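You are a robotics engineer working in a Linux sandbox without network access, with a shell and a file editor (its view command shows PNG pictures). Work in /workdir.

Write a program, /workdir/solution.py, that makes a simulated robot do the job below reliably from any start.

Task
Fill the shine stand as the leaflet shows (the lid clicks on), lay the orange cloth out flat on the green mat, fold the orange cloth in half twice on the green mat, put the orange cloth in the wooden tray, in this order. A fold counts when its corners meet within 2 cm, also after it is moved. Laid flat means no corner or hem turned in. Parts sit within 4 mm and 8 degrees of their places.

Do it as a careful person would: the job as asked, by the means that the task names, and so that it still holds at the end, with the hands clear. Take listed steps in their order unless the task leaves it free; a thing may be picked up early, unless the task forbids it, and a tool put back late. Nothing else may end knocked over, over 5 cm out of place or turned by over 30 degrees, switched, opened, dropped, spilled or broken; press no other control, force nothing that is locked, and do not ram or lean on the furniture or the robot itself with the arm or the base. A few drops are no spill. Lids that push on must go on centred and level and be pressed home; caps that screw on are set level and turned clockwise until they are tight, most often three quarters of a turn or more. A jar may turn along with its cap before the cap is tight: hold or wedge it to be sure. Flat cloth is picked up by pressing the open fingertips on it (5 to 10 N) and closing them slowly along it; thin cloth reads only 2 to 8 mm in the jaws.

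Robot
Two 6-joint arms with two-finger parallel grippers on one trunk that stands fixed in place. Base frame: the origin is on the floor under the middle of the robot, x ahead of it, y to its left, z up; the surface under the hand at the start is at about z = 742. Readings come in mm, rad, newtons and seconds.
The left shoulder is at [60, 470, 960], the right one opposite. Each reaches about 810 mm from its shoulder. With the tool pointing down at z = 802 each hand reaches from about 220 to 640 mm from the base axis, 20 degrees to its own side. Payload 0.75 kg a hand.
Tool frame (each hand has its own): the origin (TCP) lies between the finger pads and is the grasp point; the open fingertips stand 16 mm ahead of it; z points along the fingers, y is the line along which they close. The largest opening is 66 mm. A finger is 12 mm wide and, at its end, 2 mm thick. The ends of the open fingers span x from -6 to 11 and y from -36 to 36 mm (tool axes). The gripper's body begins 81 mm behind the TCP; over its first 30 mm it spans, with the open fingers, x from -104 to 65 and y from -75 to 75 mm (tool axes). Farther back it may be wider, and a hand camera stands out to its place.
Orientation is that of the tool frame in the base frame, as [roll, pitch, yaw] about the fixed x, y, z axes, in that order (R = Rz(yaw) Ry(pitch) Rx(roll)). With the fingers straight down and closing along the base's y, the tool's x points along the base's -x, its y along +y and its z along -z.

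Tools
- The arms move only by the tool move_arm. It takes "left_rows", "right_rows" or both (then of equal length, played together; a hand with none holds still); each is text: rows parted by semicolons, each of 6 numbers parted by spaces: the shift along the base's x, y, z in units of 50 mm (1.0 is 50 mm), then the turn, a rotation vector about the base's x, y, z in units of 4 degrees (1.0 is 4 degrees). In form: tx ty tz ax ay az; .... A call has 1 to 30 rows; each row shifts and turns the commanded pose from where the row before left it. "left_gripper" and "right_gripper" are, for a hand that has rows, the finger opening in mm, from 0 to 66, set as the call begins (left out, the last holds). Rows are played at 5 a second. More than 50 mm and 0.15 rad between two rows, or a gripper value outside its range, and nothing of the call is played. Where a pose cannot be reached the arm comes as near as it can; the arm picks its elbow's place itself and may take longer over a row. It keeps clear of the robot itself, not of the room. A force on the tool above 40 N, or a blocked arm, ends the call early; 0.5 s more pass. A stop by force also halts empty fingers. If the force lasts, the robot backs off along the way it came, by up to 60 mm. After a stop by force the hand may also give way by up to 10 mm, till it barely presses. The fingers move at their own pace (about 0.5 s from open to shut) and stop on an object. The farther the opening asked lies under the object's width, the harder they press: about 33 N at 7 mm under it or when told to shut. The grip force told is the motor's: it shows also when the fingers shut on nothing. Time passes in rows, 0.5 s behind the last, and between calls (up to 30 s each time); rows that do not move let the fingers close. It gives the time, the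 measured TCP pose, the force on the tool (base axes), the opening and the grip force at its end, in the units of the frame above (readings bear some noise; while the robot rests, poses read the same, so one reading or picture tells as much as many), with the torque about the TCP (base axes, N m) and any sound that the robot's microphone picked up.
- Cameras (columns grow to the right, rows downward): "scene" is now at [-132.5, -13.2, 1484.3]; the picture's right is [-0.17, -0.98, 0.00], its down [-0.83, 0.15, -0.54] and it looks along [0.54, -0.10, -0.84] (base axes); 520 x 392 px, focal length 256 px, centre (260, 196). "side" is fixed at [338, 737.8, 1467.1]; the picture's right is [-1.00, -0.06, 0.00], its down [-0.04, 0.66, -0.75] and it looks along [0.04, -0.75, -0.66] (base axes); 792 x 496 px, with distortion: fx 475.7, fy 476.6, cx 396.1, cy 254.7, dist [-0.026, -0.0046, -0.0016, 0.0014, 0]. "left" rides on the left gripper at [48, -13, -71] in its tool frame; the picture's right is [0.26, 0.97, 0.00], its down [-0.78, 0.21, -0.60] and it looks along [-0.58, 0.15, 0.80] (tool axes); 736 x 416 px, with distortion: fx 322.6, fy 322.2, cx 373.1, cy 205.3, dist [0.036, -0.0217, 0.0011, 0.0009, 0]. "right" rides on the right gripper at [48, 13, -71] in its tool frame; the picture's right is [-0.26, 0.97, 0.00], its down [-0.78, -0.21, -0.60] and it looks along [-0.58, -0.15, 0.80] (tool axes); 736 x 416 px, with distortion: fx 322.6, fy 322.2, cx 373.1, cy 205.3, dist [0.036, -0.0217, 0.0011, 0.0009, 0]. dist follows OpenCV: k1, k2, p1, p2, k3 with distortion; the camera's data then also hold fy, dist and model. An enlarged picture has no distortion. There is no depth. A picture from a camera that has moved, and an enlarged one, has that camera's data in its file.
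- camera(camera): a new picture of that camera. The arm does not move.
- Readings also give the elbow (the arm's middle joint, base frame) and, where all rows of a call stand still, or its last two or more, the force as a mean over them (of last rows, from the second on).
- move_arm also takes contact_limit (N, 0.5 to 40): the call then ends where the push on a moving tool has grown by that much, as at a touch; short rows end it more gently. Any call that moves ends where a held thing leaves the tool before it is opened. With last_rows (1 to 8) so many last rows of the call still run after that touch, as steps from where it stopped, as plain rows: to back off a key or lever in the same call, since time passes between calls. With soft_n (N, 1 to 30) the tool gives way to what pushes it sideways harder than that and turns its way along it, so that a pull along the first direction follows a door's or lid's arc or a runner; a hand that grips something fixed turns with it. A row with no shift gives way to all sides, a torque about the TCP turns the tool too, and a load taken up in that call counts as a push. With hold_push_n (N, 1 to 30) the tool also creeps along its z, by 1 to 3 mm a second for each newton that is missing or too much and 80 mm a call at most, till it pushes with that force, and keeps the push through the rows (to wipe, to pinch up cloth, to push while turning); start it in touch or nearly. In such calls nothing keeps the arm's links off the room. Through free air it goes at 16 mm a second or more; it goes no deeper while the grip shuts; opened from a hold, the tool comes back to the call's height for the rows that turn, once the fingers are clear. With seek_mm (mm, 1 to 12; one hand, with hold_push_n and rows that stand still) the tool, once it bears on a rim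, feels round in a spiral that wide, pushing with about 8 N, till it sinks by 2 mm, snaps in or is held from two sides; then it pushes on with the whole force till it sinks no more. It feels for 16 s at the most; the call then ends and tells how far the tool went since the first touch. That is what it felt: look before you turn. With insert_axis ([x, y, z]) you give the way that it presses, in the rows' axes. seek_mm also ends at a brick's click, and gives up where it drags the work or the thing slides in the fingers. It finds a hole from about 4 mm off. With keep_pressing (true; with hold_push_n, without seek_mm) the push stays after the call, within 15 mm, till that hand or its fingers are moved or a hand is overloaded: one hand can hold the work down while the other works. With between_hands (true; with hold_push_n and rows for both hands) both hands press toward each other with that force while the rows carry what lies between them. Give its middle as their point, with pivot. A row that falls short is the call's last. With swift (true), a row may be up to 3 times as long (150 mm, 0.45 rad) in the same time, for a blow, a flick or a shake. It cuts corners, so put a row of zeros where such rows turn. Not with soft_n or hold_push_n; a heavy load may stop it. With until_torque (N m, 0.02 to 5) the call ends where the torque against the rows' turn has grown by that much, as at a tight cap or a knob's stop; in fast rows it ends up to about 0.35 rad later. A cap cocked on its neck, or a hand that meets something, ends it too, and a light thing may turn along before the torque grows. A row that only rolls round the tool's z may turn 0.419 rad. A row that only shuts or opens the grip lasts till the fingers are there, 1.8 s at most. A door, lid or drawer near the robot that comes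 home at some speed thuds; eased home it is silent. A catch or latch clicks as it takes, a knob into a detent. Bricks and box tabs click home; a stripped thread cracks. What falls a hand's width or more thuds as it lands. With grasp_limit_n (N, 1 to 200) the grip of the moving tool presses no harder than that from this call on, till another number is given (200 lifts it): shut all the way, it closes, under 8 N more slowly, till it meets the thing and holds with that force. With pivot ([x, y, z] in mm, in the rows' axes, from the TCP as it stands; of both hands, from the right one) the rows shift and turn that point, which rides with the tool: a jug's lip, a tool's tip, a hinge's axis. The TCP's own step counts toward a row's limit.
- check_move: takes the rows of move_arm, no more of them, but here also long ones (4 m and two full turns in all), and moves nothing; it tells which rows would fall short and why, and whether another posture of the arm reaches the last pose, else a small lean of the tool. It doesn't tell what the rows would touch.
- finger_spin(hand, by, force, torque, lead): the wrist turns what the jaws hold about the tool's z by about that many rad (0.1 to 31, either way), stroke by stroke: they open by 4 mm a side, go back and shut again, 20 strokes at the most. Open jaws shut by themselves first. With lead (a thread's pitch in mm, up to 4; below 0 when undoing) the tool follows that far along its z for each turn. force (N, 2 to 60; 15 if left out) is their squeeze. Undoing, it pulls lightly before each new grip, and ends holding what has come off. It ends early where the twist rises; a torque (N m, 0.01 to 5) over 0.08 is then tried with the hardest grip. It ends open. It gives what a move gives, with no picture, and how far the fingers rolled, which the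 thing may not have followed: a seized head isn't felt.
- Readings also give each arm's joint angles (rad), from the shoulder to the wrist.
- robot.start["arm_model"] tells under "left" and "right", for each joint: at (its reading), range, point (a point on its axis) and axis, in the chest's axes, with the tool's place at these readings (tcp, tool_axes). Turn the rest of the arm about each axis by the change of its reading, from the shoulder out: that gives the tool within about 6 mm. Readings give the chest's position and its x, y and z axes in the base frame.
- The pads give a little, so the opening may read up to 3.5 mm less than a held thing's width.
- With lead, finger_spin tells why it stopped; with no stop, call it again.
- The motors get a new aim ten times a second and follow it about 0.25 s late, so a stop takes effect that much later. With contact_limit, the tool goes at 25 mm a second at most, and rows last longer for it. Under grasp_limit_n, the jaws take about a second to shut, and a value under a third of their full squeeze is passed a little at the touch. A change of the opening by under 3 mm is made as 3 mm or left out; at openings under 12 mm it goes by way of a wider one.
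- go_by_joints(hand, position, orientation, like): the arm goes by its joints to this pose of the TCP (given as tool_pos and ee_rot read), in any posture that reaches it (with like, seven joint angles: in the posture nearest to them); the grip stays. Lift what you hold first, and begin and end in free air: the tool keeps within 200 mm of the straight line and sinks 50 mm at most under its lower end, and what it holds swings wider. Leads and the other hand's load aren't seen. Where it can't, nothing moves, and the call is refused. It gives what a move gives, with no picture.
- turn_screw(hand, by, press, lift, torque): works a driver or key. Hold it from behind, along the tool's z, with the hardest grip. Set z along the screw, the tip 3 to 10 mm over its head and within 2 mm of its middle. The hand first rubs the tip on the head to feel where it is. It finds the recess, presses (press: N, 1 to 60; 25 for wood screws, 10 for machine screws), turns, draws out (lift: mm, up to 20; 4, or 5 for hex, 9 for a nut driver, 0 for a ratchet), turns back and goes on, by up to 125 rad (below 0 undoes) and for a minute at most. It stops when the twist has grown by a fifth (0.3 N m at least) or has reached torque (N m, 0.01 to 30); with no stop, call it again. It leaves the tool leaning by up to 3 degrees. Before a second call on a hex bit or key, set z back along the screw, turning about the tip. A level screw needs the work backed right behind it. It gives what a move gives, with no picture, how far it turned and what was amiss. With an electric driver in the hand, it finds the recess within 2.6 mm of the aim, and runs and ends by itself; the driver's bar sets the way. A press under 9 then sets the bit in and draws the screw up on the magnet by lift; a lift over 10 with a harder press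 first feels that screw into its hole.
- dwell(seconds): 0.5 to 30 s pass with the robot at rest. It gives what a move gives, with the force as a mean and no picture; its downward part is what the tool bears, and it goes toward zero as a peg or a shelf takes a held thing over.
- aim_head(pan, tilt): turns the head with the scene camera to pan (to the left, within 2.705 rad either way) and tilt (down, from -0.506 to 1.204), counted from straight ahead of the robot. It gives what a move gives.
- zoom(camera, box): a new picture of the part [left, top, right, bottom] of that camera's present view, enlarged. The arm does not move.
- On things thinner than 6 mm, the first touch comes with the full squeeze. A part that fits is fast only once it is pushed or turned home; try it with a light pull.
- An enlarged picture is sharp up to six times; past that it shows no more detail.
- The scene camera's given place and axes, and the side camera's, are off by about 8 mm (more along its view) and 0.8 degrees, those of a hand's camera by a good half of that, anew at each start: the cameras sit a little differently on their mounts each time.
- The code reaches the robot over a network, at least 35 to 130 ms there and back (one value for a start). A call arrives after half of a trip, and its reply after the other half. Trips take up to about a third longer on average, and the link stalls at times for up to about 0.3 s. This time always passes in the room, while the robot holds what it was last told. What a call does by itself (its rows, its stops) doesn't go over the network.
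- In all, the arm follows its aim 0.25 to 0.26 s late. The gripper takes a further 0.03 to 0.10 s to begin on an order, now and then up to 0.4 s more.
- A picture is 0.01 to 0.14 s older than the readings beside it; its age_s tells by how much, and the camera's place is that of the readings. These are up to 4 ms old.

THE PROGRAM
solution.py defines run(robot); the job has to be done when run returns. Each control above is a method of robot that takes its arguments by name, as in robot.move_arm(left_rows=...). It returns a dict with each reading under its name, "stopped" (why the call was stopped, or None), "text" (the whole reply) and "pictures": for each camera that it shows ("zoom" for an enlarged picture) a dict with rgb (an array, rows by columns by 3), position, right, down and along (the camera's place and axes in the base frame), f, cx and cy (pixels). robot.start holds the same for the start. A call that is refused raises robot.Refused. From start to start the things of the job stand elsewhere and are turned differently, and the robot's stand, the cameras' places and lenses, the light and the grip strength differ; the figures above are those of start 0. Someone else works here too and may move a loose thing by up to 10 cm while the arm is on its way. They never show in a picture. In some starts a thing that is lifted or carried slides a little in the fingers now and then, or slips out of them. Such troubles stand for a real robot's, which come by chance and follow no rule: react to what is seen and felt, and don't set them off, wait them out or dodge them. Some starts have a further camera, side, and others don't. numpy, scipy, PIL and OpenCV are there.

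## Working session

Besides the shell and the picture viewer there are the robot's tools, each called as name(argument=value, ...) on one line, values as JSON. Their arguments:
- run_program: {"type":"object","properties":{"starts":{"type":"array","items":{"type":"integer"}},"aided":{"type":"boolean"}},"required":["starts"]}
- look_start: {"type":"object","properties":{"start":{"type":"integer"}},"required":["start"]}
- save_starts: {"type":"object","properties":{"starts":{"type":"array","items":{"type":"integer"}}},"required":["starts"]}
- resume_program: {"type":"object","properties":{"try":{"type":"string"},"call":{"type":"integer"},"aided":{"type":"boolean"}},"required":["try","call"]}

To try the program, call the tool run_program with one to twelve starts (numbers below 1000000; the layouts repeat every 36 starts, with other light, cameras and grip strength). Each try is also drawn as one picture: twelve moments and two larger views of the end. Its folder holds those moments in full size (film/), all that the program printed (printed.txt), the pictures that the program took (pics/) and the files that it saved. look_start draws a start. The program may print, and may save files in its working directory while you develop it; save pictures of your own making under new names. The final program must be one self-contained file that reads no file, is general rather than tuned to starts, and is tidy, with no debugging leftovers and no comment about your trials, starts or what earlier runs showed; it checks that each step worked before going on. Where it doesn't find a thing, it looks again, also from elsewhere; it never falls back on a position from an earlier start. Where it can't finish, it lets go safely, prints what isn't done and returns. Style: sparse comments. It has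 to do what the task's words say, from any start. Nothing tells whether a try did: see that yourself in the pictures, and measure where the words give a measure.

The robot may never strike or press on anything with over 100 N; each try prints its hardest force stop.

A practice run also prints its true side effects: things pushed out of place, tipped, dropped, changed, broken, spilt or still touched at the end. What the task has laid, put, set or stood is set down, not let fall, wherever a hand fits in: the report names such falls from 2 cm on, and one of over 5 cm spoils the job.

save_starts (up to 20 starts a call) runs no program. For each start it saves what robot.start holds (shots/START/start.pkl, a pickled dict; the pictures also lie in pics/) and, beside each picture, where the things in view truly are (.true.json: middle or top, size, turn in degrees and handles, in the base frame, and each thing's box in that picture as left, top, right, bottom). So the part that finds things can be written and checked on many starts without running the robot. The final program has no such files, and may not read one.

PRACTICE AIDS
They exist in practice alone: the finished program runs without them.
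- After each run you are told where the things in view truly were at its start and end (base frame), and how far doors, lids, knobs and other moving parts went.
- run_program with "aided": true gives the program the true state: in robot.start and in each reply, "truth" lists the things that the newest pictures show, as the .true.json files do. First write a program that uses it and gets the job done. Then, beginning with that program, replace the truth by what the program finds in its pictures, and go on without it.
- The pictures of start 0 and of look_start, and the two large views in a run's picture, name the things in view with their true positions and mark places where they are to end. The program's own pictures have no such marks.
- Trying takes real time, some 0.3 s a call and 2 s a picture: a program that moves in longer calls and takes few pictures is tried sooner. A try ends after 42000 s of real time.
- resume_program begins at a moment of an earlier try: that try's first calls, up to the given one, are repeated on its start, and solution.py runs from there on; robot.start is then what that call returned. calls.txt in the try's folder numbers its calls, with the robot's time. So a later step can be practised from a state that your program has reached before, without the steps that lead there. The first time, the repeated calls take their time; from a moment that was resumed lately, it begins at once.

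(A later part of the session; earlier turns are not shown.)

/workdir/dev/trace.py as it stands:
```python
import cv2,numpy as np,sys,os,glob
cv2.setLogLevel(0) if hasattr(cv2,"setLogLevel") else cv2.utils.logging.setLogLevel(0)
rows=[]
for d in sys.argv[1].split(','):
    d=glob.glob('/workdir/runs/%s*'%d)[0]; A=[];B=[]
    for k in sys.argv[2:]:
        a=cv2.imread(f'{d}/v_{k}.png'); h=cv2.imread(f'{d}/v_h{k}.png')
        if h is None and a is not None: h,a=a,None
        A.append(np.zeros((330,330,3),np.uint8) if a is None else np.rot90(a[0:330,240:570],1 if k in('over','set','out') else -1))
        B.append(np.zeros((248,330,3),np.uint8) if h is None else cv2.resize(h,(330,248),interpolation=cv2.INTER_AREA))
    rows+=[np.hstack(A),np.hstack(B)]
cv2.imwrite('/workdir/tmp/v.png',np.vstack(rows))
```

resume_program(try="047_start2", call=55, aided=true)

```text
start 2: the program ran to its end; ended at 132 s after 27 calls; force stops 0; side effects: sh cloth is still touched; picture: runs/049_start2/film.png
truly, at the start (base frame, mm): small wax tin middle [346.0, 220.0, 754.0], turned -91.0 degrees; white lotion bottle middle [277.0, 337.0, 775.0], turned 16.0 degrees; red shine brush middle [412.0, 205.0, 755.0], turned -93.0 degrees; dauber middle [405.0, 330.0, 797.0], turned -90.0 degrees; blue tin lid middle [487.0, 374.0, 745.0], turned 3.0 degrees; orange cloth middle [465.0, -57.0, 753.0], its own corners [[538.0, 55.0, 744.0], [622.0, -76.0, 743.0], [438.0, -206.0, 743.0], [276.0, 5.0, 743.0]], 52% lying open; green mat top [495.0, -100.0, 742.0], turned -90.0 degrees; wooden tray top [465.0, -450.0, 745.0], turned -90.0 degrees; steel shank middle [355.0, 450.0, 762.0], turned 0.0 degrees; cork filler middle [460.0, 450.0, 762.0], turned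 0.0 degrees
truly, at the end (base frame, mm): small wax tin middle [346.0, 220.0, 754.0], turned -91.0 degrees; white lotion bottle middle [277.0, 337.0, 775.0], turned 16.0 degrees; red shine brush middle [412.0, 205.0, 755.0], turned -93.0 degrees; dauber middle [405.0, 330.0, 797.0], turned -90.0 degrees; blue tin lid middle [487.0, 374.0, 745.0], turned 3.0 degrees; orange cloth middle [483.0, -31.0, 757.0], its own corners [[332.0, -121.0, 743.0], [629.0, -94.0, 743.0], [637.0, -89.0, 744.0], [339.0, -104.0, 745.0]], 46% lying open; green mat top [495.0, -100.0, 742.0], turned -90.0 degrees; wooden tray top [465.0, -450.0, 745.0], turned -90.0 degrees; wooden tray middle [465.0, -450.0, 753.0], turned -90.0 degrees; steel shank middle [355.0, 450.0, 762.0], turned 0.0 degrees
```

```bash
cd /workdir && D=$(ls -d runs/049*); cut -c1-170 $D/log.txt; tail -5 $D/printed.txt; python3 dev/trace.py 049 t0 t1 t2 t3 shut fold2
```

```text
still 1344 0
state turn at call 14
TR pre xy 10 3d 10 [[9, -2, 1], [9, 3, 2]]
still 1384 7
lift 23 l 3.0 0.6 0.8 F0 1 -3 o9.0
TEXT close 24 gap 18 body -29 stand 141
TEXT 25 right hand out of reach, approached as far as the arm can: row 5 (row 5: the arm would meet the robot's body; short by 13.0 mm and 0.0 rad)
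TROUBLE a move was cut short
```

```bash
cd /workdir && cat solution.py && wc -l src/*.py dev/*.py && cat src/cloth.py
```

```text
import sys; sys.path.insert(0,'/workdir/src')
from cloth import *
def run(robot):
    try:
        rig,mat=resume(robot,'047_start%d/turn'%start_no()); virtual_stand(mat); f=Folding(rig,mat); s=f.see(np.array([440,-40,742.]),230,3)
        P['k']=1; s=f.turn(s); checkpoint(rig,mat,'turn'); log('TR pre',spread(true_corners(f),1))
        s=f.fold_again(s)
        note(f,'fold2',s,f.place); log('RESULT f2',spread(true_corners(f),2),I(f.place.local(true_corners(f)))); checkpoint(rig,mat,'fold2')
    except Trouble as e: log('TROUBLE',e)
    away(rig)
   216 src/calib.py
    53 src/clear.py
   243 src/cloth.py
   117 src/clothvis.py
   495 src/core.py
   133 src/devlib.py
   309 src/fill.py
    44 src/pair.py
   186 src/things.py
    22 dev/a1.py
     7 dev/a2.py
    25 dev/a3.py
    24 dev/a4.py
    27 dev/a5.py
     9 dev/a6.py
    47 dev/a7.py
    20 dev/a8.py
    23 dev/a9.py
    18 dev/carve.py
    14 dev/chk.py
   192 dev/cloth_d2.py
   217 dev/cloth_m2.py
    20 dev/data.py
     6 dev/fill019.py
    11 dev/fill024.py
    15 dev/full_cloth.py
    31 dev/kin.py
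    35 dev/lib0.py
    15 dev/mont.py
    25 dev/offcal.py
    40 dev/pair_old.py
    22 dev/reach1.py
    16 dev/survey017.py
     6 dev/t_cal.py
    17 dev/t_col.py
    34 dev/t_dim.py
    17 dev/t_dim2.py
    12 dev/t_f.py
    20 dev/t_k.py
    17 dev/t_pair.py
    13 dev/t_s.py
    12 dev/trace.py
    25 dev/tray016.py
    87 dev/vis.py
  2937 total
from devlib import *
from calib import *
from clothvis import *
from things import *
from pair import *

# ---------------------------------------------------------------- handling the cloth

BITE, INSET = 36.0, 16.0  # how much cloth a pinch takes up, and how far from a corner it is made
HOLDING = 0.8  # least jaw reading with cloth between the fingers
SCOOP = np.radians(42)  # the least slope at which the hand clears the mat
P = dict(dy=-12, turn=-1, over=1, roll1=35, k=0, second=(245, 90), o=40, deep=20, x=22, yaw=-42, lx=22, lz=70, enter=100)
P['in'] = 32  # DEV


class Mishap(Trouble):
    """Something that a new attempt may put right."""


def hem_frame(a, b):
    """The frame between two points, with a on its +y side."""
    return Pose(at_height((a + b) / 2, MAT_Z), rot_z(heading(a - b) - np.pi / 2))


def touching(arm, tip, yaw):
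    axes = arm.easy_tool(tip + FINGERTIP[2] * UP, yaw).R
    return Pose(tip - axes @ FINGERTIP + 6 * abs(axes[2, 0]) * UP, axes)


def scooping(frame, spot, roll=0.0, opening=0.0, slope=SCOOP, yaw=0.0):
    """The hand pointing along the frame's y and down, with its lower fingertip at spot."""
    axes = frame.R @ rot_z(yaw) @ rot([-np.pi / 2 - slope, 0, 0])
    rolled = axes @ rot_z(roll)
    return Pose(frame.apply(spot) - rolled @ FINGERTIP - opening / 2 * axes[:, 1], rolled)


class Hem:
    """An edge of the cloth between the two hands; the x of its frames points into the cloth."""

    def __init__(self, rig, span):
        self.rig, self.span = rig, span

    def at(self, frame, x, z, roll=0.0, wider=0.0):
        half = (self.span + wider) / 2
        return hands_at(self.rig.arms, frame, [[x, half, z], [x, -half, z]], np.radians(roll))

    def go(self, *stations, **options):
        go(self.rig, *stations, **options)

    def carry(self, frame, *places, **options):
        carry(self.rig, *(self.at(frame, *place) for place in places), **options)

    def leave(self, frame, x):
        self.go(self.at(frame, x, 70), self.at(frame, x, 150, wider=40), step=25)
        self.rig.park()


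def go(rig, *stations, **options):
    if not rig.move({arm: [station[arm] for station in stations] for arm in stations[0]}, **options):
        raise Mishap("a move was cut short")


def carry(rig, *stations, **options):
    go(rig, *stations, **options)
    if min(arm.opening for arm in stations[0]) < HOLDING:
        raise Mishap("the cloth slipped out of the fingers")


def raised(station, height):
    return {arm: pose.shifted(height * UP) for arm, pose in station.items()}


class Folding:
    def __init__(self, rig, mat):
        self.rig, self.mat = rig, mat
        self.left, self.right = rig.arms
        Rig.tc = lambda _: true_corners(self)  # DEV

    def see(self, point=None, radius=330, height=2):
        return see_cloth(self.rig, self.mat, point, radius, height)

    def press(self, shape, station, force):
        """Sets the fingertips on the cloth, unless it has been moved."""
        rig = self.rig
        go(rig, raised(station, 16))
        rig.settle(raised(station, 14), 1.5, 3)
        if shape and not shape.still_in(rig.head_view(shape.centre, 260), self.mat):
            raise Mishap("the cloth was moved")
        go(rig, station, step=5, free=False)
        go(rig, station, rows=2, push=-force * UP)

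    def pinch(self, shape, station, force=7.0, sweep=0.0):
        self.press(shape, station, force)
        station = {arm: pose.shifted(sweep) for arm, pose in station.items()}
        go(self.rig, station, rows=2, push=-force * UP, grip=0, grasp_limit_n=200)
        try:
            carry(self.rig, raised(station, 33), step=15)
        except Mishap:
            raise Mishap("the pinch missed")
        finally: st(self.rig, 'lift', *station)  # DEV

    def spread(self, shape):
        """Lifts the cloth by its two near corners and lays it down from the far end."""
        rig, mat = self.rig, self.mat
        corners = [corner for corner in shape.corners if corner.angle < 2 and corner.bluntness < 5]
        pairs = [(a, b) for a in corners for b in corners if 230 < (b.index - a.index) % len(shape.edge) < 340]
        pair = min(pairs, key=lambda pair: pair[0].p[0] + pair[1].p[0] - pair[0].p[1] + pair[1].p[1])
        grips = {}
        for arm, corner, side in zip(rig.arms, pair, (1, -1)):
            frame = Pose(corner.p, rot_z(corner.inward + side * np.pi / 4))
            grips[arm] = hand_at(arm, frame, [BITE / 2 - 2, -side * INSET, 1.5], side)
        go(rig, raised(grips, 110), grip=BITE + 4)
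        self.pinch(shape, grips)
        hem = Hem(rig, CLOTH_WIDTH - 2 * INSET - 4)
        remote = np.interp(norm((mat.p - self.left.shoulder)[:2]), [720, 790], [0, 1])
        frame = mat @ Pose([max(-222 + 17 * remote, 247 - mat.p[0]), -3, 0], rot_z(0.17 * remote))
        start = frame @ Pose([0, 12, 0])
        aside = start.local(self.left.shoulder) - [0, hem.span / 2, 0]
        far = min(392, aside[0] + np.sqrt(790 ** 2 - aside[1] ** 2))
        hem.carry(start, (170, 200), (230, 350), (far, 346), step=30, rest=7)
        hem.go(hem.at(start, far, 329), hem.at(start, far - 60, 274), hem.at(frame, 66, 40), step=25)
        hem.carry(frame, (41, 12), step=20)
        hem.carry(frame, (BITE, 1.5), rows=2, free=False)
        hem.go(hem.at(frame, BITE, 1.5), push=-3 * UP)
        hem.go(hem.at(frame, 12, 1.5), grip=44, rows=2, push=-3 * UP)
        hem.leave(frame, 12)
        return self.see()

    def fold_once(self, shape):
        """Lifts the near hem, lays the far one down in front, and brings the near one back onto it."""
        left, right = (corner.p for corner in shape.extremes()[:2])
        frame, hem, x = hem_frame(left, right), Hem(self.rig, norm(left - right) - 2 * INSET), BITE / 2 - 2
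        hem.go(hem.at(frame, x, 150, wider=60), hem.at(frame, x, 70, wider=10), grip=BITE + 4)
        self.pinch(shape, hem.at(frame, x, 1.5))
        hem.span -= 3
        hem.carry(frame, (110, 170), (130, 300), (120, 352), step=30)
        place = Pose([360, min(-60, self.mat.p[1] + 50), MAT_Z], self.mat.R)
        hang, half = CLOTH_LENGTH - BITE, CLOTH_LENGTH / 2
        hem.carry(place, (-85, hang + 40), step=30, rest=5)
        # The hanging hem is brushed along the mat, so that it cannot tuck under.
        hem.carry(place, (-85, hang + 24), (33, hang - 25), (half + 8, hang - half + 12), step=25, rest=2)
        laid = self.see(place.p, 200)
        ends = [laid.corner_toward(place, (-1, side)).p for side in (1, -1)]
        note(self, 'lay1', laid, place, ends)  # DEV
        frame = hem_frame(*ends) @ Pose([-P['over'], P['dy'], 0], rot_z(np.radians(P['turn'])))
        hem.carry(frame, (120, 108), (79, 76, 17), (50, 44, 35), step=18)
        hem.carry(frame, (28, 16.5, 35), step=8)
        hem.go(hem.at(frame, 28, 16.5, 35), grip=44)
        hem.go({arm: arm.aim.shifted(-35 * arm.aim.R[:, 2]) for arm in self.rig.arms}, step=12)
        hem.leave(frame, 40)
        return self.see(place.apply([60, 0, 0]), 210, 4)

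    def turn(self, shape):
        """Slides the folded cloth round under two fingertips till its hems lie to the right."""
        rig, mat = self.rig, self.mat
        left, right = (corner.p for corner in shape.extremes()[P['k']:][:2])
        half = np.array([148, 88, 0])
        start = Pose(left, rot_z(heading(right - left))) @ Pose(half)
        near = 295
        goal = at_height([355, min(-120, mat.p[1] + 37)], MAT_Z) + half

        def on(part):
            axes = rot_z(start.yaw * (1 - part))
            reach = np.abs(axes) @ half
            x, y, _ = start.p + part * (goal - start.p)
            frame = Pose([max(x, near + reach[0]), min(y, mat.p[1] + 222 - reach[1]), MAT_Z], axes) if part else start
            return {arm: touching(arm, frame.apply([*spot, 3] - half), frame.yaw + np.pi / 4)
                    for arm, spot in zip(rig.arms, ((26, 28), P['second']))}

        go(rig, raised(on(0), 120), grip=0)
        self.press(shape, on(0), 6)
        go(rig, *map(on, np.linspace(0, 1, 25)[1:]), push=-6 * UP, rest=1)
        go(rig, raised(on(1), 20), raised(on(1), 120), step=20)
        rig.park()
        return self.see(goal, 230, 3)

    def dev(self, name, frame):  # DEV
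        view = hand_view(self.rig, self.right); cv2.imwrite('v_%s.png' % name, view.rgb[..., ::-1]); keep(name, view, frame, true_corners(self), self.right.pose)  # DEV
        snap(self.rig, 'h' + name, frame.apply([10, 80, 20]), 130)  # DEV
        log('TR', name, I(frame.local(true_corners(self))), 'tip', I(frame.local(self.right.pose.apply(FINGERTIP))), [round(a.opening, 1) for a in self.rig.arms])  # DEV

    def fold_again(self, shape):
        """Turns the near half over onto the far one."""
        rig, left, right = self.rig, self.left, self.right
        spine, near, far, _ = (corner.p for corner in shape.extremes())
        corner = self.place = Pose(near, rot_z(heading(far - near)))
        end = corner.local(spine)
        span, x = end[1] - 20, P['x']

        def pinching(frame, x, z, y=span - 3, roll=0.0):
            return hand_at(left, frame, [x, y, z], 1, np.radians(roll))

        def tracing(x, y, z=2, yaw=P['yaw']):
            return scooping(corner, [x, y, z], 0, P['o'], np.radians(35), np.radians(yaw))

        rig.jump(right, tracing(0, -60, 170), True)
        go(rig, {left: pinching(corner, end[0] + 16, 120, span), right: tracing(-20, 0, 120)}, grip={left: BITE + 4, right: P['o']})
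        self.pinch(shape, {left: pinching(corner, end[0] + 16, 2.5, span, -5)}, 7, 20 * corner.R[:, 0])
        carry(rig, {left: pinching(corner, P['lx'], P['lz'], span - 30)}, step=15)
        go(rig, {right: tracing(-22, P['enter'] - 27, 20)}, {right: tracing(-22, P['enter'] - 27, 5)})
        rig.settle({right: tracing(-17, P['enter'] - 22, 3)}, 1.5, 2)
        self.dev('t0', corner)  # DEV
        go(rig, {right: tracing(P['in'], P['enter'] + P['in'] - 5)}, step=10)
        self.dev('t1', corner)  # DEV
        go(rig, {left: pinching(corner, 28, 50, span - 12), right: tracing(P['in'], 65)}, step=8)
        self.dev('t2', corner)  # DEV
        go(rig, {left: pinching(corner, 30, 38, span - 3), right: tracing(P['in'], 42, yaw=P['yaw'] * 0.7)},
           {left: pinching(corner, 30, 36, span - 3), right: tracing(x, P['deep'], yaw=0)}, step=8)
        self.dev('t3', corner)  # DEV
        go(rig, {right: scooping(corner, [x, P['deep'], 4], 0, P['o'])})
        go(rig, {right: scooping(corner, [x, P['deep'], 6], 0, P['o'] / 2)}, rows=2, grip=0, grasp_limit_n=200)
        self.dev('shut', corner)  # DEV

        def both(frame, along, z, roll):
            roll = np.radians(roll)
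            return {left: pinching(frame, along + 10 * np.cos(roll), max(z - 12 * np.sin(roll), 21)),
                    right: scooping(frame, [along, P['deep'] + 2, z], roll, 0, SCOOP - 0.55 * np.sin(roll) ** 2)}

        middle = norm(far - near) / 2
        back = np.array([280 - near[0], 0, 0])
        corner, far = corner.shifted(back), far + back
        carry(rig, both(corner, x, 16, 5), step=12)
        self.dev('tow', corner)  # DEV
        carry(rig, both(corner, x + 14, 40, 25), both(corner, x + 56, 88, 60), both(corner, middle, 142 - x, 90), step=18, rest=2)
        laid = self.see(far, 120, 3)
        goal = Pose(laid.corner_toward(corner, (1, -1)).p, corner.R); note(self, 'apex', laid, goal)
        r = middle - x
        carry(rig, both(goal, -x - 0.55 * r, 0.78 * r, 115), both(goal, -x - 0.27 * r, 0.52 * r, 140),
              both(goal, -x - 0.09 * r, 0.27 * r, 158), both(goal, -x - 3, 16, 170), step=15)
        self.dev('over', goal)  # DEV
        go(rig, {left: left.aim}, grip=26)
        go(rig, {left: pinching(goal, -10, 19)}, {left: pinching(goal, 2, 13)}, {left: pinching(goal, 12, 10)}, step=8, free=False)
        go(rig, {left: pinching(goal, 12, 70)}, step=15)
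        rig.park(left)
        rig.settle({right: scooping(goal, [-x, P['deep'] + 2, 8], 2.97)}, 1.0, 3)
        self.dev('set', goal); snap(rig, 'hset', goal.p, 100)  # DEV
        go(rig, {right: scooping(goal, [-x, P['deep'] + 2, 8], 2.97, 16)}, grip=16)
        go(rig, {right: scooping(goal, [-x + 5, -20, 8], 2.97, 16)}, step=6)
        self.dev('out', goal)  # DEV
        go(rig, {right: scooping(goal, [-x, -50, 100], 2.97, 16)})
        rig.park()
        self.place = goal  # DEV
        return self.see(goal.apply([-75, 85, 0]), 170, 6)
```

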